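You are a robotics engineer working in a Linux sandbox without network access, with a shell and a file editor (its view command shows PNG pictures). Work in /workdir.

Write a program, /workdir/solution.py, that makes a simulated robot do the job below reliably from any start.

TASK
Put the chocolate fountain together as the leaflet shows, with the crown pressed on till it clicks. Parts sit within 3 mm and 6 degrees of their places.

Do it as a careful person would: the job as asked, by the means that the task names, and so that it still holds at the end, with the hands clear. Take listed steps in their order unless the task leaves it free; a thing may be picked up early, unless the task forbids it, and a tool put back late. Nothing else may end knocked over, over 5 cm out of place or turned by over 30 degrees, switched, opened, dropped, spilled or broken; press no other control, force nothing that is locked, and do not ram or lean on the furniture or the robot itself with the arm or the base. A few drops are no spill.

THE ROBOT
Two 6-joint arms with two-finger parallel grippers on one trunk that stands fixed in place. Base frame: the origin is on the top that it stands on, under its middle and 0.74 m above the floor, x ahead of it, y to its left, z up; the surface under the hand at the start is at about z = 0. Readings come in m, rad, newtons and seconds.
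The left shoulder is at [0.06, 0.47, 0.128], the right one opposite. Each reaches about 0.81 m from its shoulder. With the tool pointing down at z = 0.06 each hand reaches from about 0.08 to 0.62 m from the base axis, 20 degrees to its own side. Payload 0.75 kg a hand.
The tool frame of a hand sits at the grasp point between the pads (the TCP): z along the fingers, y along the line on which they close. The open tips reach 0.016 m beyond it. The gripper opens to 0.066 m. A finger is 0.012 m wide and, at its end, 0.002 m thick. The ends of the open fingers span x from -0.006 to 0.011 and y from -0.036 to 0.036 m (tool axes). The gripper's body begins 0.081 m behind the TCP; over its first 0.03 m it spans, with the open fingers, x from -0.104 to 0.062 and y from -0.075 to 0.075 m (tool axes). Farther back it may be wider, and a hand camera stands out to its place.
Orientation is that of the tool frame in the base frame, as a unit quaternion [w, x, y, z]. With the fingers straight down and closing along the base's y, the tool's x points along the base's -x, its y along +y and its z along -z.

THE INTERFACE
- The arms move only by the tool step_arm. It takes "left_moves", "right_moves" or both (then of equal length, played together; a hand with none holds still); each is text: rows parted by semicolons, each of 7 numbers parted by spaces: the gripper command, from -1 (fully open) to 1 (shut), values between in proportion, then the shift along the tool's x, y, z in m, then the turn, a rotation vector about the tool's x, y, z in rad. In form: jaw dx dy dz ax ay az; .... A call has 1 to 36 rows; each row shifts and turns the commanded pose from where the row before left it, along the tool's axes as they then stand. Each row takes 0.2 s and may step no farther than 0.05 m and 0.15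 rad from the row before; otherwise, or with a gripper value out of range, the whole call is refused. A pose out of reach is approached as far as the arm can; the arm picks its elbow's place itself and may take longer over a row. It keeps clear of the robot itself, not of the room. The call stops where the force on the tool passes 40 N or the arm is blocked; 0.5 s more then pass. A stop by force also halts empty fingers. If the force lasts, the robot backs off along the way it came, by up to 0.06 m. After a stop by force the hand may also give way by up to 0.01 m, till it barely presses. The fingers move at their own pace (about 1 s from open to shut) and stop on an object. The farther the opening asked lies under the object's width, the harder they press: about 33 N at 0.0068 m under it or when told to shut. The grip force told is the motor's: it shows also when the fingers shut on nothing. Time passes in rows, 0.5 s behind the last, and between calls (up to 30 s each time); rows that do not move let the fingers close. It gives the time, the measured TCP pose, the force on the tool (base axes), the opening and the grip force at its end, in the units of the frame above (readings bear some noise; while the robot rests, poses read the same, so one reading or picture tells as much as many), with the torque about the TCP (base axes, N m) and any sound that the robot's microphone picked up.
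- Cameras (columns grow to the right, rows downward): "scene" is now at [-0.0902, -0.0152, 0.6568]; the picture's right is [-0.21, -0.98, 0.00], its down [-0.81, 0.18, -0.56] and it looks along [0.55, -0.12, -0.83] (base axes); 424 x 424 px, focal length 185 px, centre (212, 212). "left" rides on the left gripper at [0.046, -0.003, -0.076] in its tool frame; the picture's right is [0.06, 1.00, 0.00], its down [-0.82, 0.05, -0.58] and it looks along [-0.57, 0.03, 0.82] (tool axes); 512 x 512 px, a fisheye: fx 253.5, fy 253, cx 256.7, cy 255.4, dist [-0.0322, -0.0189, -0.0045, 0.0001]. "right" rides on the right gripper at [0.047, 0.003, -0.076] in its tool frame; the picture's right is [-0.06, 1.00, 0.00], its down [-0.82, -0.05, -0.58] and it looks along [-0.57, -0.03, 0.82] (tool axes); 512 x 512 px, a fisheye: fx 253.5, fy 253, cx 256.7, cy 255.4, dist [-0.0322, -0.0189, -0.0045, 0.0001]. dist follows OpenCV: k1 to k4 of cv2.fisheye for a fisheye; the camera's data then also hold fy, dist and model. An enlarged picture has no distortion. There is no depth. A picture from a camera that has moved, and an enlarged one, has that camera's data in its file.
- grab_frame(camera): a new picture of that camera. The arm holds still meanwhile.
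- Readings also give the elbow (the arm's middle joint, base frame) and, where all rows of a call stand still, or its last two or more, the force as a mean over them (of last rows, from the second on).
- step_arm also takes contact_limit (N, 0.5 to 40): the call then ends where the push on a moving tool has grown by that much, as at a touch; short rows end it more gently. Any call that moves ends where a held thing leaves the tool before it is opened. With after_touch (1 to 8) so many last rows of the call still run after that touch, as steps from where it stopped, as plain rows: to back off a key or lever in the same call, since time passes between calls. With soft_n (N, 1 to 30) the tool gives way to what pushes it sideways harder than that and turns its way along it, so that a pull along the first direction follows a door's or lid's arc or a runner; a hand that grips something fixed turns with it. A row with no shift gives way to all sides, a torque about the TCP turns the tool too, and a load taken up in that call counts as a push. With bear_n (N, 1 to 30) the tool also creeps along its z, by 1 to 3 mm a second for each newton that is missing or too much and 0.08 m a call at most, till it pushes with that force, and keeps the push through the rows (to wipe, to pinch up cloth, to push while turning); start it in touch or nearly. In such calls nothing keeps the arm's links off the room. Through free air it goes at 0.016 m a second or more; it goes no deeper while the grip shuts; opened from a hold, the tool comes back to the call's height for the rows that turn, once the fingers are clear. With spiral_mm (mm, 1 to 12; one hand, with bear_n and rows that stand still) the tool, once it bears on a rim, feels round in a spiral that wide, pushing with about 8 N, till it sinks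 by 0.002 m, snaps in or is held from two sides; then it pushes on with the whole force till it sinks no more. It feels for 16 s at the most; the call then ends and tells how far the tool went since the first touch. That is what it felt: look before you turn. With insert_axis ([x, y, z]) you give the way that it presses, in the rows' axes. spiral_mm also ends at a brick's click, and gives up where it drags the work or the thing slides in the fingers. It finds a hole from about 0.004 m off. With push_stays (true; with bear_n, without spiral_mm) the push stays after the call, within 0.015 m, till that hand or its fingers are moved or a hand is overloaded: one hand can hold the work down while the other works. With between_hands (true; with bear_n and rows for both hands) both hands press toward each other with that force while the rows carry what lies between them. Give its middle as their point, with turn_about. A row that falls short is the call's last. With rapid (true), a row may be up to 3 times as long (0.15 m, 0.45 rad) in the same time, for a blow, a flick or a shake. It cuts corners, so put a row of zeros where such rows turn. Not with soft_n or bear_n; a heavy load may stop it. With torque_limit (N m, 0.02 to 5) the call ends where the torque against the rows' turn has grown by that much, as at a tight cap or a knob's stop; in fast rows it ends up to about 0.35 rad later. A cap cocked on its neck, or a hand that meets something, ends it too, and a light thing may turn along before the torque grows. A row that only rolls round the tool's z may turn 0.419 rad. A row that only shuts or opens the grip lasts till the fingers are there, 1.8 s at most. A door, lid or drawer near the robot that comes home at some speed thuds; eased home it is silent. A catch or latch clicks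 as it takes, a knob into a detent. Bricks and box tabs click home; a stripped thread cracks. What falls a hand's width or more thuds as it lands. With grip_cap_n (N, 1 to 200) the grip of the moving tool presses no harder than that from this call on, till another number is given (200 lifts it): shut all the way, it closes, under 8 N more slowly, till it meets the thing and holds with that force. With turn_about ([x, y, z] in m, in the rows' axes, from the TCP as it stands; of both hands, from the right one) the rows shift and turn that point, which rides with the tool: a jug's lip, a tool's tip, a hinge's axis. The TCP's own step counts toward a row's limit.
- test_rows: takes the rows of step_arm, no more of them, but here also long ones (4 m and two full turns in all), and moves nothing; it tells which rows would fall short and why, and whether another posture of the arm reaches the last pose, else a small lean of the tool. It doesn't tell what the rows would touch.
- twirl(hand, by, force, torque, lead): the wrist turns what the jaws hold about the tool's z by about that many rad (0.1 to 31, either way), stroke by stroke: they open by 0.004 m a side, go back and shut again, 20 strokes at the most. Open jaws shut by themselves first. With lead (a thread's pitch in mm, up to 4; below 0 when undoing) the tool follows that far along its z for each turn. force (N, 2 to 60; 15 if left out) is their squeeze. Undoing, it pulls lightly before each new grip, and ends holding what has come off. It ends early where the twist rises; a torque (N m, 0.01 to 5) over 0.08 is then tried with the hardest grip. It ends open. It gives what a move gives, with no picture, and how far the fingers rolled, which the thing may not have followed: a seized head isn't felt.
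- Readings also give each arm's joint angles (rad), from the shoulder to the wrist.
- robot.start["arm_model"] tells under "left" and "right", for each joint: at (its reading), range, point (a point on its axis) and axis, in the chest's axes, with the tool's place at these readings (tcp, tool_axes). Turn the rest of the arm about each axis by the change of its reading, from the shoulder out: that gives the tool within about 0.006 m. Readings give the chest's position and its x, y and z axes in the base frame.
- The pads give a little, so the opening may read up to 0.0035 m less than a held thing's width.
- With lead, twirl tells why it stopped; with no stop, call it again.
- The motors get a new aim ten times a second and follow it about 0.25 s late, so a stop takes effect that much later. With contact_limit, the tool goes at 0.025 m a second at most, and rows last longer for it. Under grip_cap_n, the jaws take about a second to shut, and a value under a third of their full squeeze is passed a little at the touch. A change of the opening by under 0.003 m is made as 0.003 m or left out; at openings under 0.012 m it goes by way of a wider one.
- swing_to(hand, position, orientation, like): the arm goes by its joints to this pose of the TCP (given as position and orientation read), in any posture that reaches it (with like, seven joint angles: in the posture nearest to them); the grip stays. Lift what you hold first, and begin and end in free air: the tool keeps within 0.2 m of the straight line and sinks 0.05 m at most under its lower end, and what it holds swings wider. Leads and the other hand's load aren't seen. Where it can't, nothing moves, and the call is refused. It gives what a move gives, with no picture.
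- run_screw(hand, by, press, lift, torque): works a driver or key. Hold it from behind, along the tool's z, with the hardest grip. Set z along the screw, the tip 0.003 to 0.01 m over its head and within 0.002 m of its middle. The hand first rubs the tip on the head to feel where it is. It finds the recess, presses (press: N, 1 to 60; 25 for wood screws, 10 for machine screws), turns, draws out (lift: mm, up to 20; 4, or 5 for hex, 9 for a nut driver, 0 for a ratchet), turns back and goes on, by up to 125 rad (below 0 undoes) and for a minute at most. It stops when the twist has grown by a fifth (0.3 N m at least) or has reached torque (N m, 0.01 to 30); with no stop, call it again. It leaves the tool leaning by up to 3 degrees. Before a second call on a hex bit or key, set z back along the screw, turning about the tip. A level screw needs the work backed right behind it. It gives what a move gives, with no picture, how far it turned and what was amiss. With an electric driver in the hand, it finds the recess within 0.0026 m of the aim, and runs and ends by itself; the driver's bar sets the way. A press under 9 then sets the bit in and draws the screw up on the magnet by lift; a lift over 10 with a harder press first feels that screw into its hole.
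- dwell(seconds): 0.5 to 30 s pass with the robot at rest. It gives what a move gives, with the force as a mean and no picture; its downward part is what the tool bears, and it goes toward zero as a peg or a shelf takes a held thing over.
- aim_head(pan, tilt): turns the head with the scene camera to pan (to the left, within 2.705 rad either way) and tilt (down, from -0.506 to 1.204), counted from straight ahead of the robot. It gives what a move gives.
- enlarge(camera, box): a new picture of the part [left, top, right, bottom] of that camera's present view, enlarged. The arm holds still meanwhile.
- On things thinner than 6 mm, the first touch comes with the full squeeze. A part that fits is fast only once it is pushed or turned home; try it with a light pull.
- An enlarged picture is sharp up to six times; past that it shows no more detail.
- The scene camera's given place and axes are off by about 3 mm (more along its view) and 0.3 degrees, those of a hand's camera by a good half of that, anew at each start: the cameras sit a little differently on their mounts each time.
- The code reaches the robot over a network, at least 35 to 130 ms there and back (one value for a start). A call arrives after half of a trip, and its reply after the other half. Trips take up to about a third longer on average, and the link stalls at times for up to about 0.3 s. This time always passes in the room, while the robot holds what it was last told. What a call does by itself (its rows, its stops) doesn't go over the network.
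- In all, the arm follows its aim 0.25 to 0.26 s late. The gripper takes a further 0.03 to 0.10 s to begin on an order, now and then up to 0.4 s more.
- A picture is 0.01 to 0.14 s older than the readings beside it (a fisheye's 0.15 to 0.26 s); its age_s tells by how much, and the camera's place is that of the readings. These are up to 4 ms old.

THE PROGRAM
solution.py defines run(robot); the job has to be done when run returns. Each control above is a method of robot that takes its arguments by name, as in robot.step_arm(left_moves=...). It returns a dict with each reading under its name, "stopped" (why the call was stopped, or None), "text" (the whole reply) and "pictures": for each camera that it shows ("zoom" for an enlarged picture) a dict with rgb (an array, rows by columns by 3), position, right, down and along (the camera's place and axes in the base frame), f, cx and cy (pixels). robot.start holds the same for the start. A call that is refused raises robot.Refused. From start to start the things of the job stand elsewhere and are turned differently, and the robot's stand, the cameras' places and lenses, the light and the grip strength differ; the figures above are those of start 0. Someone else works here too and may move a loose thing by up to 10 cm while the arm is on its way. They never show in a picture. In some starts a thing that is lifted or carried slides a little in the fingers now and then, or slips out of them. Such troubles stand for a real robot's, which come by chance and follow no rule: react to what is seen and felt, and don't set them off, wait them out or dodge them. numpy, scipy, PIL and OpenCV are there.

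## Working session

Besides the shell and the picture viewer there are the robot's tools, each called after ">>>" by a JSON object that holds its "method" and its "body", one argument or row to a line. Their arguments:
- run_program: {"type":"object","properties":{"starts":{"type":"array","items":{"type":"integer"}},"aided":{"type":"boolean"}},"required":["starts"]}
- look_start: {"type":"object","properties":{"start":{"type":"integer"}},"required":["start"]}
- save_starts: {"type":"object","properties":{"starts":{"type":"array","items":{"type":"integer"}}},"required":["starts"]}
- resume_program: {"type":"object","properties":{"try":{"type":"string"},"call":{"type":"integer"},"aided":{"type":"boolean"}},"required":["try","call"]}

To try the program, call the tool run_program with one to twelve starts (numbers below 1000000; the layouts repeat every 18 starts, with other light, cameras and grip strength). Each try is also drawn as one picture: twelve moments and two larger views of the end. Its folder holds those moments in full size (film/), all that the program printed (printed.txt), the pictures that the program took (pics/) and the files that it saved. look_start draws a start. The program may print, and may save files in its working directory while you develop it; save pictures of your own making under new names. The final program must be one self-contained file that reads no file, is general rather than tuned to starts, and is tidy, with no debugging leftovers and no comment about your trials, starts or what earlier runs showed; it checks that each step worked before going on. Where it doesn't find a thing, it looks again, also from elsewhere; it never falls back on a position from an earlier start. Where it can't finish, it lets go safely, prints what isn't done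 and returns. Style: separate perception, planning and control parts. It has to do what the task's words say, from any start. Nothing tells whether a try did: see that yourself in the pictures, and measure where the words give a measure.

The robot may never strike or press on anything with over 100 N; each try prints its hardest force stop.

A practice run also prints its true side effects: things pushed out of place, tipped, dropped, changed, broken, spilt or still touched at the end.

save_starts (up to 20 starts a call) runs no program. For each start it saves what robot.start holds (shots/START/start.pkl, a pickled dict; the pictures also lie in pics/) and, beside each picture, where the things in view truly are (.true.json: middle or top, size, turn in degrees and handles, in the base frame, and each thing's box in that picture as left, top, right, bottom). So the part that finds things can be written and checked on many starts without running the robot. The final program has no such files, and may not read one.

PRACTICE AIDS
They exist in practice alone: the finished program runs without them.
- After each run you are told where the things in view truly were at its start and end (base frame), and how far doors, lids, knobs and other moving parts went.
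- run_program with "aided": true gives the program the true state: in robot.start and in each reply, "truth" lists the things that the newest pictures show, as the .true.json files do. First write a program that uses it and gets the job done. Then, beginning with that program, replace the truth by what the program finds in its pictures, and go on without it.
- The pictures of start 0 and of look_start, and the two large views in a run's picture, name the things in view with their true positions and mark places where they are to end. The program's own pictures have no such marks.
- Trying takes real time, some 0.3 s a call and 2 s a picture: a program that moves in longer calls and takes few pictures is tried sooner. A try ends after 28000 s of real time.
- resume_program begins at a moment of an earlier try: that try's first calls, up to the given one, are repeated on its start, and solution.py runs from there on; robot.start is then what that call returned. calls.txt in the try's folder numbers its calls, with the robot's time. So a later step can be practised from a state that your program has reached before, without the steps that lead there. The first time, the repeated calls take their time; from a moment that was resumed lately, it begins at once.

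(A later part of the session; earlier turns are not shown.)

```bash
cd /workdir; ls; wc -l src/*; cat build.sh
```

```text
build.sh
dev
mont.py
pics
runs
shots
solution.py
src
src_012
src_013
src_014
src_015
start0
tab.py
   129 src/a_math.py
   242 src/b_shapes.py
   104 src/c_picture.py
   168 src/d_match.py
    83 src/e_arm.py
    66 src/f_parts.py
   246 src/g_belief.py
   276 src/h_eyes.py
   182 src/i_servo.py
   304 src/j_plan.py
   530 src/k_job.py
  2330 total
#!/bin/sh
# build.sh [extra dev files...]
cd /workdir && cat src/[a-z]_*.py "$@" > solution.py && python -c "import ast;ast.parse(open('solution.py').read())" && wc -l solution.py
```

```bash
cd /workdir; cat src/h_eyes.py
```

```text
# ======================================================================================
# Perception: taking pictures, measuring things in them, and finding things
# ======================================================================================

def cylinder(T, radius, low, high):
    """Points round the z axis of T that frame a view; sizes in mm."""
    return apply(T, MM * np.array([(radius * np.cos(a), radius * np.sin(a), z)
                                   for a in np.arange(8) * np.pi / 4 for z in (low, high)]))


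class Eyes:
    """Takes enlarged pictures and tells the belief what they show."""

    LEAST_SUPPORT, FAIR_SUPPORT, GOOD_SUPPORT = 0.3, 0.45, 0.55

    def __init__(self, link):
        self.link, self.world, self.belief = link, link.world, link.world.belief

    def aim_head(self, pan, tilt):
        self.link.call("aim_head", pan=pan, tilt=tilt)
        self.world.lenses["scene"] = self.grab("scene")
        self.belief.frames["head"].T = self.world.lenses["scene"].stated

    def grab(self, camera):
        return Picture(self.link.call("grab_frame", camera=camera)["pictures"][camera])

    def enlarge(self, camera, box):
        reply = self.link.call("enlarge", camera=camera, box=[int(v) for v in box])
        data = reply["pictures"]["zoom"]
        if camera in HANDS:
            self.world.read_tool(camera, Picture(data).stated @ inv(self.world.mounts[camera]))
        return data

    def shake(self, camera, size):
        self.belief.loosen(camera + " tool" if camera in HANDS else camera, size ** 2 * scatter(0.2, 0.02))

    def view(self, camera, points, doubt=0.0):
        """An enlarged picture that frames these points, or None if they are out of view."""
        lens = self.world.lenses[camera]
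        seen = apply(inv(self.world.pose(camera)), points)
        pixels = lens.project(seen)
        pixels = pixels[lens.inside(pixels, 0) & (seen[:, 2] > 0.02)]
        if len(pixels) < 0.3 * len(points):
            return None
        border = 3 + 2.5 * doubt * lens.focal[0] / np.linalg.norm(seen.mean(0))
        side = np.clip(np.ptp(pixels, axis=0).max() + 2 * border, lens.size[0] / 7, 0.62 * lens.size[0])
        corner = np.clip((pixels.min(0) + pixels.max(0) - side) / 2, 0, lens.size - side)
        if lens.dist is not None:
            off = corner + side / 2 - lens.centre
            room = max(1.15 * lens.focal[0] - 0.707 * side, 0)
            corner -= off * max(1 - room / (np.linalg.norm(off) + 1e-9), 0)
        corner, side = np.rint(corner), np.floor(side)
        self.shake(camera, 1)
        return Picture(self.enlarge(camera, np.r_[corner, corner + side]))

    def panorama(self, points, tile=106):
        """The scene camera's view of these points, pieced together from enlarged pictures."""
        lens = self.world.lenses["scene"]
        pixels = np.clip(lens.project(apply(inv(self.world.pose("scene")), points)), 0, lens.size)
        counts = np.clip(np.ceil(np.ptp(pixels, axis=0) / tile), 1, lens.size // tile).astype(int)
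        corner = (pixels.min(0) + pixels.max(0) - counts * tile) / 2
        corner = np.rint(np.clip(corner, 0, lens.size - counts * tile))
        tiles = [[self.enlarge("scene", np.tile(corner + tile * np.array([i, k]), 2) + (0, 0, tile, tile))
                  for i in range(counts[0])] for k in range(counts[1])]
        return Picture({**tiles[0][0], "rgb": np.vstack([np.hstack([t["rgb"] for t in row]) for row in tiles])})

    def points(self, name):
        return apply(self.world.pose(name), CLOUDS[name][::7])

    def outline(self, picture, camera, name, gap=5.0):
        """The edges that a thing is expected to show."""
        return Outline(picture, SHAPES[name], self.world.pose(name, camera), self.world.hidden(camera, name), gap)

    def in_view(self, camera, name):
        return self.outline(self.world.lenses[camera], camera, name, gap=1.5).share > 0.4

    def doubt(self, name, camera):
        """The standard deviation of a thing's place across the camera's line of sight."""
        at = adjoint(pose(-SHAPES[name].middle))[:3]
        eye = unit(self.world.pose(camera, name)[:3, 3] - SHAPES[name].middle)
        at = (np.eye(3) - np.outer(eye, eye)) @ at
        return np.sqrt(np.linalg.eigvalsh(at @ self.belief.spread(name, camera) @ at.T)[-1])

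    def fit(self, picture, camera, name):
        """The thing's outline in the picture, near where it is expected."""
        found = match(picture, SHAPES[name], self.world.pose(name, camera),
                      self.belief.spread(name, camera), self.world.hidden(camera, name))
        return found if found and found.length > 50 and found.surprise < 5 else None

    def believe(self, camera, name, found):
        """Takes in a fit, allowing for the errors of the shape that do not average out."""
        middle = found.outline.points.mean(0)
        sight = middle - inv(found.M)[:3, 3]
        noise = scatter(0.05 + 0.25 / found.outline.scale / MM, 0.12)
        noise[:3, :3] += 0.004 ** 2 * np.outer(sight, sight)
        noise = adjoint(pose(middle)) @ noise @ adjoint(pose(middle)).T
        soften = np.linalg.inv(np.eye(6) + found.information @ noise)
        self.belief.absorb(name, camera, found.M, soften @ found.information, soften @ found.pull)

    def measure(self, picture, camera, name, loose=()):
        """Fits one thing and returns the share of its outline that is borne out. If that is poor, it
        tries whether a sudden shift of the `loose` things explains the picture better."""
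        found = self.fit(picture, camera, name)
        support = found.support if found else 0
        if loose and support < self.GOOD_SUPPORT:
            calm = self.belief.P.copy()
            for other in loose:
                self.world.loosen(other, 5)
                if other != name:
                    self.shake(camera, 8)
            wider = self.fit(picture, camera, name)
            if (wider and wider.length > max(250, 0.7 * found.length if found else 0)
                    and wider.support > max(support + 0.1, self.FAIR_SUPPORT)):
                found, support = wider, wider.support
            else:
                self.belief.P = calm
        if support < self.LEAST_SUPPORT:
            return 0
        self.believe(camera, name, found)
        return support

    def look(self, camera, subjects, others=(), frame=None):
        """Measures things in one picture, which frames the first subject unless other points are given.
        The subjects may have shifted, and so may their piles, as the best seen thing of each tells.
        Returns how well the picture bears out each thing that it shows."""
        names, supports = list(dict.fromkeys([*subjects, *others])), {}
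        frame = self.points(names[0]) if frame is None else frame
        picture = self.view(camera, frame, max(self.doubt(name, camera) for name in names))
        if picture is None:
            return supports
        sizes = {name: len(self.outline(picture, camera, name)) for name in names}
        piles = {self.world.root(name) for name in subjects}
        for name in sorted((name for name in names if sizes[name] >= 12), key=lambda name: -sizes[name]):
            root = self.world.root(name)
            loose = piles & {root} | {name} & set(subjects) - {root}
            piles.discard(root)
            support = self.measure(picture, camera, name, loose if sizes[name] > 50 else ())
            if support:
                supports[name] = support
        return supports

    def find_turn(self, camera, name, feature, period):
        """Finds how a thing that is round but for one feature is turned about its axis."""
        picture = self.view(camera, apply(self.world.pose(name), feature.surface(10 * MM)))
        if picture is None:
            return
        for other in self.world.pile(name):
            self.measure(picture, camera, other)
        M, hidden = self.world.pose(name, camera), self.world.hidden(camera, name)
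        turns = [pose(R=about_z(a)) for a in np.arange(-period / 2, period / 2, 3 * DEG)]
        outlines = [Outline(picture, feature, M @ turn, hidden, gap=2) for turn in turns]
        scores = [outline.snap(outline.grain)[1].mean() if len(outline) else 0 for outline in outlines]
        if max(scores) > self.LEAST_SUPPORT:
            self.belief.turn(name, turns[np.argmax(scores)])
            self.belief.loosen(name, scatter(0, [0, 0, 4]))


def standing(name, height=0.0):
    """The poses in which a thing may stand upright at the origin."""
    turns = {"leaflet": range(-24, 25, 3), "block": range(0, 90, 9), "auger": range(0, 360, 90)}
    return [pose((0, 0, height), about_z(a * DEG)) for a in turns.get(name, [0])]


def fallen(name):
    """The poses in which a turned part may lie on the table, its middle over the origin."""
    profile, middle, rests = convex_profile(CLOUDS[name]), SHAPES[name].middle, []
    for a, b in zip(profile, np.roll(profile, -1, 0)):
        down = unit(np.array([b[1] - a[1], 0, a[0] - b[0]]))
        under = (middle[[0, 2]] - a) @ (b - a) / ((b - a) @ (b - a))
        if down[2] > 0.999:
            rests.append(pose(UP * a[1], about_y(np.pi)))
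        elif down[0] > 0.05 and -0.25 < under < 1.25:
            R = rot(swing(down, -UP))
            T = pose(UP * (a @ down[[0, 2]]) - (R @ middle) * (1, 1, 0), R)
            count = int(np.clip(ENVELOPES[name].reach * down[0] / MM, 12, 72))
            rests += [pose(R=about_z(turn)) @ T @ spin for spin in standing(name)
                      for turn in np.arange(count) * 2 * np.pi / count]
    return rests


class Finder:
    """Searches for things, by sweeping their outlines over a wide picture."""

    TABLE = np.array([[-0.12, -0.7], [0.74, 0.7]])
    CELL = 0.1

    def __init__(self, eyes):
        self.eyes, self.world = eyes, eyes.world

    def region(self, point, reach):
        return np.clip(point[:2] + reach * np.array([[-1], [1]]), *self.TABLE)

    def overview(self, camera, region):
        if camera in HANDS:
            return self.eyes.grab(camera)
        (x0, y0), (x1, y1) = region
        return self.eyes.panorama(np.array([(x, y, z) for x, z in ((max(x0, -0.02), 0), (x1, 0), (x1, 0.25))
                                            for y in (y0, y1)]))

    def vacant(self, name, T, but):
        """Whether a thing could rest at T without passing through another."""
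        points = apply(T, CLOUDS[name][::5])
        others = [(ENVELOPES[other], self.world.pose(other)) for other in self.world.things if other not in but]
        return all(np.mean(hull.distance(apply(inv(B), points)) < -3 * MM) < 0.05
                   for hull, B in others + self.world.fixtures())

    def sweep(self, picture, camera, name, rests, region, but, keep=6):
        """The poses on the table at which the thing's outline meets most edges."""
        C, hidden, found = inv(self.world.pose(camera)), self.world.hidden(camera, *but), []
        cells = itertools.product(*(np.arange(a + self.CELL / 2, b + self.CELL / 2, self.CELL)
                                    for a, b in region.T))
        for (x, y), rest in itertools.product(cells, rests):
            T = shifted(rest, (x, y, 0))
            outline = Outline(picture, SHAPES[name], C @ T, gap=4, most=90, border=-60)
            if len(outline) < 12:
                continue
            reach = 2.0 if name != "leaflet" else 4.0
            steps = np.linspace(-0.5, 0.5, int(self.CELL * outline.scale / (1.3 * reach)) + 2) * self.CELL
            shifts = np.array(list(itertools.product(steps, steps, [0])))
            seen = apply(C @ T, outline.points) + (shifts @ C[:3, :3].T)[:, None]
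            scores = picture.score(picture.project(seen), outline.normals, reach).mean(1)
            found.append((scores.max(), shifted(T, shifts[scores.argmax()])))
        chosen = []
        for _, T in sorted(found, key=lambda item: -item[0]):
            fresh = all(np.abs(twist_between(B, T) / margins(15, 15, 12, 12)).max() > 1 for B in chosen)
            if fresh and self.vacant(name, T, but) and hidden(apply(C @ T, CLOUDS[name][::11])).mean() < 0.7:
                chosen.append(T)
                if len(chosen) == keep:
                    break
        return chosen

    def choose(self, picture, camera, name, candidates, parent=None, mover=None):
        """Believes the thing to have the pose, among the candidates in the frame `parent`, that the
        picture and then a closer one bear out, if there is one. `mover` is what carries it there."""
        world, eyes, ranked = self.world, self.eyes, []
        offset = world.pose(mover, name) if mover else pose()
        mover = mover or name
        before = world.belief.frames[mover] if mover in world.things else None
        for T in candidates:
            world.place(mover, T @ offset, parent)
            found = eyes.fit(picture, camera, name)
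            if found:
                ranked.append((found.support * found.outline.share ** 0.2, T, found))
        for score, T, found in sorted(ranked, key=lambda item: -item[0])[:2]:
            if score > eyes.FAIR_SUPPORT - 0.03:
                world.place(mover, T @ offset, parent)
                eyes.believe(camera, name, found)
                if eyes.look(camera, [name]).get(name, 0) > eyes.FAIR_SUPPORT - 0.03:
                    return True
        if before:
            world.place(mover, before.T, before.parent)
        else:
            world.forget(mover)
        return False

    def on_table(self, picture, camera, name, rests, region, mover=None):
        """Finds a thing in one of these ways to rest, within a region of the table."""
        but = {name, *(other for other in self.world.things if self.world.root(other) == (mover or name))}
        return self.choose(picture, camera, name, self.sweep(picture, camera, name, rests, region, but), None, mover)

    def on_thing(self, camera, name, carrier, heights):
        """Finds a part upright on the axis of another thing, at one of these heights (mm)."""
        if carrier not in self.world.things:
            return False
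        candidates = [T for height in heights for T in standing(name, height * MM)]
        frame = np.vstack([apply(self.world.pose(carrier) @ T, CLOUDS[name][::7]) for T in candidates])
        picture = self.eyes.view(camera, frame, 3 * MM)
        return picture is not None and self.choose(picture, camera, name, candidates, carrier)

    def in_hand(self, hand, name):
        """Finds a held part that has swung round between the pads."""
        G = self.world.pose(name, hand + " tool")
        candidates = [turned(G, (0, a * DEG, 0), np.array([0, 0, 0.01])) for a in range(-80, 81, 8)]
        return self.choose(self.eyes.grab(hand), hand, name, candidates, hand + " tool")
```

```bash
cd /workdir; cat src/k_job.py
```

```text
# ======================================================================================
# Control: keeping track of the things on the table
# ======================================================================================

class Workshop:
    """What all steps share: the arms, the eyes, the planner, the parts fitted so far (`stack`), the
    things whose place is in doubt (`lost`) and the parts that have been picked up (`handled`)."""

    THINGS = ("base", "basin", "leaflet", "large tier", "middle tier", "small tier", "block", "auger", "tower",
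              "crown", "guide")
    LOOKOUTS = ((0.3, 0.2), (0.3, -0.2), (0.52, 0.2), (0.52, -0.2), (0.32, 0.5), (0.32, -0.5), (0.1, 0.2),
                (0.1, -0.2))

    def __init__(self, robot):
        self.world = World(robot.start)
        self.belief, self.link = self.world.belief, Link(robot, self.world)
        self.eyes, self.planner = Eyes(self.link), Planner(self.world)
        self.finder = Finder(self.eyes)
        self.arms = {hand: Arm(self.link, hand) for hand in HANDS}
        self.stack, self.lost, self.handled = ["base"], set(self.THINGS), set()

    def travel(self, hand, goal):
        self.arms[hand].anchor()
        route = None if goal is None else self.planner.route(hand, goal)
        if route is None:
            raise Setback(f"there is no clear way for the {hand} arm")
        self.arms[hand].follow(route)

    def park(self, *hands):
        for hand in hands:
            rest = self.planner.rest(hand)
            if np.abs(self.arms[hand].q - rest).max() > 5 * DEG:
                self.travel(hand, rest)

    def survey(self):
        """Folds the arms out of view and looks for everything."""
        for hand, arm in self.arms.items():
            arm.anchor()
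            raised = self.world.solve(hand, shifted(self.world.tool(hand), 0.04 * UP))
            with contextlib.suppress(Setback):
                arm.follow([q for q in (raised, self.planner.rest(hand, arm.q[0]), self.planner.rest(hand))
                            if q is not None])
        self.eyes.aim_head(0.0, 1.05)
        picture = self.finder.overview("scene", Finder.TABLE)
        for name in self.THINGS:
            self.search("scene", name, Finder.TABLE, picture)

    def landmark(self, name):
        """What shows best where a thing is: the basin hides the base once it is on."""
        return "basin" if name == "base" and "basin" in self.stack else name

    def search(self, camera, name, region, picture=None):
        """Looks for a thing in a region, in all the ways in which it may have come to rest."""
        finder, mark, seat = self.finder, self.landmark(name), SEATS.get(name)
        picture = picture or finder.overview(camera, region)
        if mark != name:
            rest = shifted(self.world.pose(mark), -self.world.pose(mark)[:3, 3] * (1, 1, 0))
            found = finder.on_table(picture, camera, mark, [rest], region, name)
        elif name in self.handled:
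            heights = [seat.rise + height for height, _ in ((0, 0), *seat.gates)]
            found = (finder.on_thing(camera, name, seat.on, heights)
                     or name == "auger" and finder.on_thing(camera, name, PEG.on, [PEG.rise])
                     or finder.on_table(picture, camera, name, standing(name) + fallen(name), region))
        else:
            found = (name == "auger" and finder.on_thing(camera, name, PEG.on, [PEG.rise])
                     or finder.on_table(picture, camera, name, standing(name), region))
        if found:
            self.lost.discard(name)
        return found

    def locate(self, name):
        """Looks for a thing where it last was and then all over the table, with the head's camera
        and then with the hands'."""
        self.park(*HANDS)
        last = [self.world.pose(name)[:3, 3] * (1, 1, 0)] if name in self.belief.frames else []
        if any(self.search("scene", name, region)
               for region in [self.finder.region(point, 0.2) for point in last] + [Finder.TABLE]):
            return True
        views = [(hand, point) for point in last for hand in HANDS]
        for hand, point in views + [(HANDS[y < 0], np.array([x, y, 0])) for x, y in self.LOOKOUTS]:
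            if self.world.load(hand):
                continue
            with contextlib.suppress(Setback):
                self.park(other_hand(hand))
                self.arms[hand].set_jaw(WIDE_OPEN)
                self.travel(hand, self.planner.viewpoint(hand, point))
                if self.search(hand, name, self.finder.region(point, 0.2)):
                    return True
        return False

    def take_stock(self, names=THINGS):
        """Checks that things are still in their places, as far as the head sees them."""
        for name in names:
            mark = self.landmark(name)
            if (name in self.world.things and name not in self.stack[1:] and self.eyes.in_view("scene", mark)
                    and mark not in self.eyes.look("scene", [mark], self.world.pile(mark))):
                self.lost.add(name)

    def allow_for_play(self):
        """Allows for the little that the fitted parts may have shifted since the last look."""
        self.world.loosen("base", 0.08)
        for part in self.stack[1:]:
            seat, T = SEATS[part], self.belief.frames[part].T
            spread = scatter([seat.play, seat.play, 0.4], [seat.rock, seat.rock, 2 * (part == "auger")])
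            self.belief.fade(part, 0.88, spread, pose(UP * seat.rise * MM, about_z(heading(T))))

    def offset(self, part):
        """How far a part is from its seat: to the side, in height and by its lean."""
        T = self.world.pose(part, SEATS[part].on)
        return np.hypot(*T[:2, 3]), T[2, 3] - SEATS[part].rise * MM, lean(T)

    def is_seated(self, part):
        aside, height, tilt = self.offset(part)
        return aside < 3 * MM and abs(height) < 2.2 * MM and tilt < 4 * DEG

    def inspect(self, part):
        """Whether a part is seen in its seat, by the head or else by a hand from close by."""
        for camera in ("scene", *HANDS):
            with contextlib.suppress(Setback):
                self.park(*(hand for hand in HANDS if hand != camera))
                if camera in HANDS:
                    self.arms[camera].set_jaw(WIDE_OPEN)
                    middle = apply(self.world.pose(part), SHAPES[part].middle)
                    self.travel(camera, self.planner.viewpoint(camera, middle, across=0))
                self.allow_for_play()
                if part in self.eyes.look(camera, [part], self.world.pile(part)) and self.is_seated(part):
                    return True
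        return False

    def is_threaded(self, part):
        """Whether a part is on its way into its seat."""
        aside, height, tilt = self.offset(part)
        return aside < 0.015 and -0.01 < height < SEATS[part].clear * MM - 0.015 and tilt < 30 * DEG


# ======================================================================================
# Control: fetching a part and fitting it
# ======================================================================================

class Reach:
    """One attempt to get a hand's fingertips to their place on a part."""

    def __init__(self, shop, part, grasp):
        self.shop, self.part, self.grasp = shop, part, grasp
        self.world, self.eyes, self.planner = shop.world, shop.eyes, shop.planner
        self.hand, self.arm = grasp.hand, shop.arms[grasp.hand]

    def place(self):
        return self.world.pose(self.part) @ self.grasp.tool

    def sight(self, touched):
        """Looks at the part with the hand's camera, and checks that only the things to be touched
        are near the fingertips' place."""
        if self.part not in self.eyes.look(self.hand, [self.part], self.world.pile(self.part)):
            self.shop.lost.add(self.part)
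            raise Setback(f"the {self.part} is not where it was")
        if self.planner.fetch_cost(self.part, self.grasp, self.planner.obstacles(self.hand, touched)) == np.inf:
            raise Setback(f"the {self.part} cannot be reached from this side")

    def approach(self, touched, short=0.0):
        """Brings the open fingers up to the part, or so far short of it, looking at it on the way."""
        self.shop.park(other_hand(self.hand))
        self.arm.set_jaw(self.grasp.opening)
        self.shop.travel(self.hand, self.world.solve(self.hand, self.planner.lookout(self.part, self.grasp)))
        self.shop.take_stock(name for name in ("base", "auger", "tower") if name != self.part)
        if self.shop.lost:
            raise Setback("something has been moved")
        for back, across in ((Planner.APPROACH, 6), (0.035, 2), (short, 1.2), (short, 1)):
            self.sight(touched)
            self.arm.settle(backed(self.place(), back), margins(across, max(across, 1.2), 0.6 + 0.4 * across, 3))

    def abandon(self):
        """After a setback: takes the hand away from the part."""
        T = self.world.tool(self.hand)
        if self.part in self.world.things and np.linalg.norm(T[:3, 3] - self.place()[:3, 3]) < 0.05:
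            self.arm.relax()
            self.arm.step(backed(T, 0.06))


class Pressing(Reach):
    """One attempt to press a seated part straight down, harder and harder, till it clicks."""

    def run(self):
        self.approach(self.world.pile(self.part), short=5 * MM)
        self.arm.step(backed(self.place(), -MM), touching=True)
        q = self.arm.q
        point = apply(self.arm.kinematics.tool(q) @ inv(self.grasp.tool), UP * self.grasp.tips * MM)
        for force in range(5, 61, 5):
            self.arm.push(q, -force * UP, point)
            if self.shop.link.clicks:
                break
        self.abandon()
        self.shop.allow_for_play()
        self.eyes.look(self.hand, [self.part], self.world.pile(self.part))


class Handling(Reach):
    """One attempt to fetch a part with a hand and to seat it."""

    HOVER, FEEL, STROKE = 3.5 * MM, 4 * MM, 9 * MM
    RETRIES = ((0, 0, 0), (0, 0, 0), (0.5, 0, 3), (-0.5, 0, -3), (0, 0.5, 6), (0, -0.5, -6))

    def __init__(self, shop, part, grasp):
        super().__init__(shop, part, grasp)
        self.tool, self.cameras = self.hand + " tool", ["scene"]
        self.seat, self.yaw, self.bias = SEATS[part], 0.0, pose()

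    def run(self):
        self.fetch()
        if self.shop.is_threaded(self.part):
            self.yaw = heading(self.world.pose(self.part, self.seat.on))
            if self.part == "auger":
                self.yaw -= wrap(self.yaw, 90 * DEG)
        else:
            self.lift()
            self.bring()
        self.watch()
        self.insert()
        self.let_go()

    # ---- picking up ----

    def fetch(self):
        self.approach([self.part])
        self.shop.handled.add(self.part)
        self.arm.set_jaw(0)
        if abs(self.world.gaps[self.hand] / MM - self.grasp.width + 1.2) > 4:
            raise Setback(f"the fingers have not got the {self.part}")
        self.take_hold()

    def take_hold(self):
        """From now on the part moves with the tool, midway between the fingers."""
        self.world.loosen(self.part, 0.7)
        self.world.belief.attach(self.part, self.tool)
        self.world.loosen(self.part, 1)
        G, point = self.world.pose(self.part, self.tool), UP * (self.grasp.tips + 8) * MM
        h = np.r_[G[1, :3], np.cross(point, G[1, :3])] / (0.4 * MM)
        self.world.belief.absorb(self.part, self.tool, G, np.outer(h, h), -h * apply(G, point)[1] / (0.4 * MM))

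    def check_hold(self, slide, others=()):
        """Looks at how the part lies in the fingers, as it may have slid by about so many mm, and at
        the other things; returns what it has seen."""
        if self.world.gaps[self.hand] < 3 * MM:
            self.world.forget(self.part)
            raise Setback(f"the {self.part} has slipped out")
        self.world.loosen(self.part, slide)
        frame = cylinder(self.world.pose(self.part), min(ENVELOPES[self.part].reach / MM, 40), -15, 45)
        seen = self.eyes.look(self.hand, [self.part, *others[:1]], others, frame)
        if self.part not in seen and not self.shop.finder.in_hand(self.hand, self.part):
            raise Setback(f"the {self.part} is not seen in the hand")
        return seen

    def lift(self):
        self.arm.step(shifted(self.world.tool(self.hand), Planner.LIFT * UP))
        self.check_hold(2)

    # ---- taking it there ----

    def goal(self, height):
        """The tool's pose that holds the part upright so far (m) above its seat."""
        return self.planner.seated(self.seat, height, self.yaw) @ self.bias @ self.world.pose(self.tool, self.part)

    def mouth(self):
        """The mouth of the part's bore, in the tool's frame."""
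        return apply(self.world.pose(self.part, self.tool), UP * self.seat.mouth * MM)

    def height(self):
        """How far the part is above its seat."""
        return self.world.pose(self.part, self.seat.on)[2, 3] - self.seat.rise * MM

    def carry(self, seat):
        yaw = seat and self.planner.yaw(self.hand, seat)
        if yaw is None:
            raise Setback(f"the {self.part} cannot be set down as it is held")
        self.seat, self.yaw, self.bias = seat, yaw, pose()
        self.shop.travel(self.hand, self.world.solve(self.hand, self.goal(seat.clear * MM)))
        self.check_hold(3)

    def bring(self):
        """Carries the part over the fountain, which is looked for again if it is not there."""
        for _ in range(3):
            self.carry(self.seat)
            if self.observe():
                return
            if not self.shop.locate("base"):
                break
        raise Setback("the fountain is not where it was")

    def watch(self):
        """Takes the other hand's camera to where it sees the part go in from the side."""
        other, T = other_hand(self.hand), self.goal(0)
        postures = [self.world.solve(self.hand, B) for B in (T, backed(T, Planner.APPROACH))]
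        avoid = [piece for q in postures if q is not None for piece in self.world.arm(self.hand, q)]
        target = self.planner.seated(self.seat, (self.seat.gates[-1][0] + self.seat.mouth + 4) * MM)[:3, 3]
        viewpoint = self.planner.viewpoint(other, target, avoid, np.arctan2(T[1, 2], T[0, 2]))
        with contextlib.suppress(Setback):
            self.shop.arms[other].set_jaw(WIDE_OPEN)
            self.shop.travel(other, viewpoint)
            self.cameras = ["scene", other]
            if self.part == "auger" and self.seat.on == "base" and not self.shop.is_threaded(self.part):
                self.eyes.find_turn(other, "base", SHAFT, 90 * DEG)

    # ---- putting it in ----

    def observe(self):
        """Looks at the part and at what it is to go on, with all cameras; tells whether that is there."""
        self.shop.allow_for_play()
        below = list(dict.fromkeys([self.seat.on] + self.world.pile(self.seat.on)))
        seen = self.check_hold(0.5, below)
        radius = np.abs(ENVELOPES[self.part].corners[:, 0]).max() / MM
        frame = cylinder(self.world.pose(self.part), np.clip(radius, 25, 60), -45, 45)
        for camera in self.cameras:
            for name, support in self.eyes.look(camera, below[:1], below + [self.part], frame).items():
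                seen[name] = max(support, seen.get(name, 0))
        return max(seen.get(name, 0) for name in below) > Eyes.FAIR_SUPPORT

    def tolerance(self, across):
        slender = self.part in ("tower", "auger")
        return margins(across, 2.0, 0.6 if slender else 1.0, 1.2 if self.part == "auger" else 8)

    def move(self, height, across, touching=False):
        self.arm.step(self.goal(height), self.tolerance(across), self.mouth(), 0.005, touching)

    def line_up(self, height, across):
        """Brings the part over its seat, at that height, by what the cameras show."""
        tolerance = self.tolerance(max(across, 1))
        for _ in range(5):
            if not self.observe() and not self.observe():
                raise Setback(f"the {self.seat.on} is not where it was")
            near = within(self.arm.error(self.goal(height), self.mouth()), 3 * tolerance)
            self.arm.settle(self.goal(height), tolerance, self.mouth(), tries=3)
            if near:
                return

    def descend(self, height, across, touching):
        """Lowers the part in short strokes, aiming anew where it sticks; tells whether it got there."""
        stuck = 0
        while self.height() > max(height + 2 * MM, 0.7 * MM) and stuck < 3:
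            before = self.height()
            strokes = np.ceil((before - height) / (self.FEEL if stuck else self.STROKE))
            self.move(before - (before - height) / strokes, across, touching)
            stuck = stuck + 1 if self.height() > before - MM else 0
        return stuck < 3

    def feel_through(self, contact, across):
        """Tries to get the part past the height at which it could catch. Where it does catch, it
        bears lightly while it is aimed anew."""
        for _ in range(4):
            self.move(contact - self.FEEL, across, touching=True)
            if self.height() < contact - 2 * MM:
                self.check_hold(0.7)
                return self.height() < contact - 1.5 * MM
        return False

    def insert(self):
        touching = False
        if self.height() > self.seat.clear * MM - 0.015:
            self.line_up(self.seat.clear * MM, 2.5)
        for contact, across in ((contact * MM, across) for contact, across in self.seat.gates):
            if self.height() > contact - 3 * MM:
                self.descend(contact + self.HOVER, max(across, 1), touching)
                for x, y, turn in self.RETRIES:
                    self.bias = pose((x * MM, y * MM, 0), about_z(turn * DEG))
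                    self.line_up(contact + self.HOVER, across)
                    if self.feel_through(contact, across):
                        break
                    self.eyes.shake(self.hand, 4)
                else:
                    raise Setback(f"the {self.part} catches")
            touching = across < 1
        self.bias[:3, 3] = 0
        for _ in range(3):
            self.descend(-2.5 * MM, 0.7, touching=True)
            self.eyes.shake(self.hand, 4)
            self.observe()
            if self.height() < 1.6 * MM:
                return
            self.line_up(self.height() + self.HOVER, 0.7)
        raise Setback(f"the {self.part} does not go down")

    # ---- letting go ----

    def release(self, carrier):
        """Opens the fingers and draws the hand back."""
        self.arm.relax()
        self.arm.set_jaw(min((self.grasp.width + 12) * MM, WIDE_OPEN))
        if self.world.load(self.hand):
            self.world.belief.attach(self.part, carrier)
            self.world.loosen(self.part, 2)
        self.arm.step(backed(self.world.tool(self.hand), Planner.APPROACH))

    def let_go(self):
        self.release(self.seat.on)
        self.shop.allow_for_play()
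        seen = [name for camera in [self.hand] + self.cameras
                for name in self.eyes.look(camera, [self.part], self.world.pile(self.part))]
        if self.part not in seen:
            self.shop.lost.add(self.part)
            raise Setback(f"the {self.part} is not seen in its seat")

    def set_aside(self):
        """Takes the held part off the fountain and over a free place, or back onto its peg."""
        self.arm.relax()
        if self.shop.is_threaded(self.part):
            top = self.seat.clear * MM
            for height in np.linspace(self.height(), top, int((top - self.height()) / 0.015) + 2)[1:]:
                self.move(height, 1, touching=True)
        self.shop.park(other_hand(self.hand))
        self.cameras = ["scene"]
        self.carry(self.planner.spare_seat(self.hand))
        if self.seat.gates:
            self.watch()
            self.insert()

    def sink(self):
        """Lowers the held part straight down till it rests."""
        T = self.world.tool(self.hand)
        drop = apply(self.world.pose(self.part), ENVELOPES[self.part].corners)[:, 2].min() + 3 * MM
        for depth in np.linspace(0, drop, int(drop / 0.008) + 2)[1:]:
            self.arm.step(shifted(T, -depth * UP), touching=True)
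            if self.world.tool(self.hand)[2, 3] > T[2, 3] - depth + 5 * MM:
                break

    def abandon(self):
        """After a setback: sets a held part down safely, and takes the hand away."""
        for action in (self.set_aside, self.sink):
            if self.world.load(self.hand):
                with contextlib.suppress(Setback):
                    action()
        if self.arm.jaw == 1:
            self.shop.lost.add(self.part)
            self.release(None)
        else:
            super().abandon()


# ======================================================================================
# Control: the job
# ======================================================================================

class Job:
    """Works through the leaflet, trying a step again after a setback."""

    ATTEMPTS = 7

    def __init__(self, robot):
        self.shop = Workshop(robot)
        self.attempts = {step.part: 0 for step in STEPS}
        self.failed = {step.part: [] for step in STEPS}

    def is_placed(self, part):
        shop = self.shop
        return (part in shop.world.things and part not in shop.lost and shop.world.parent(part) == SEATS[part].on
                and shop.is_threaded(part) and (shop.is_seated(part) or shop.inspect(part)))

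    def prepare(self, step):
        """Makes sure of where the things are; the fountain and the step's part have to be found."""
        shop = self.shop
        shop.take_stock()
        needed = ("base", step.part)
        for name in shop.THINGS:
            if name in shop.lost or name in needed and name not in shop.world.things:
                if not shop.locate(name) and name in needed:
                    shop.handled.update(needed[1:])
                    raise Setback(f"the {name} is not found")
                shop.lost.discard(name)
        if step.part == "auger":
            shop.eyes.find_turn("scene", "base", SHAFT, 90 * DEG)

    def try_out(self, action, part, grasp):
        """Carries out a reach; if that fails, its hand and its pose are noted so as to try others."""
        shop = self.shop
        if grasp is None:
            raise Setback(f"neither hand can get at the {part}")
        reach = action(shop, part, grasp)
        T = reach.place()
        try:
            reach.run()
        except Setback:
            if part not in shop.lost and part in shop.world.things:
                self.failed[part].append((grasp.hand, T))
            reach.abandon()
            raise

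    def attempt(self, step):
        shop, part = self.shop, step.part
        self.prepare(step)
        if not self.is_placed(part):
            if step.clicks:
                shop.link.clicks = 0
            self.try_out(Handling, part, shop.planner.grasp(step, self.failed[part], shop.is_threaded(part)))
            if not self.is_placed(part):
                raise Setback(f"the {part} is not home")
        if step.clicks and not shop.link.clicks:
            self.try_out(Pressing, part, shop.planner.stance(part, self.failed[part]))
            if not shop.link.clicks:
                raise Setback(f"the {part} has not clicked")
        shop.stack.append(part)

    def review(self):
        """Takes back the last steps if their parts have come out of place, and folds the arms away."""
        shop = self.shop
        shop.park(*HANDS)
        shop.take_stock(["base"])
        while len(shop.stack) > 1 and "base" not in shop.lost and not shop.inspect(shop.stack[-1]):
            shop.lost.add(shop.stack.pop())
        shop.park(*HANDS)

    def run(self):
        shop, trouble = self.shop, None
        shop.survey()
        while len(shop.stack) <= len(STEPS):
            step = STEPS[len(shop.stack) - 1]
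            self.attempts[step.part] += 1
            if self.attempts[step.part] > self.ATTEMPTS:
                break
            try:
                self.attempt(step)
                if step is STEPS[-1]:
                    self.review()
            except (Setback, np.linalg.LinAlgError) as setback:
                trouble = setback
                with contextlib.suppress(Setback):
                    self.review()
        missing = [step.part for step in STEPS if step.part not in shop.stack]
        print(f"Not fitted: {', '.join(missing)} ({trouble})." if missing else "The fountain is put together.")


def run(robot):
    Job(robot).run()
```

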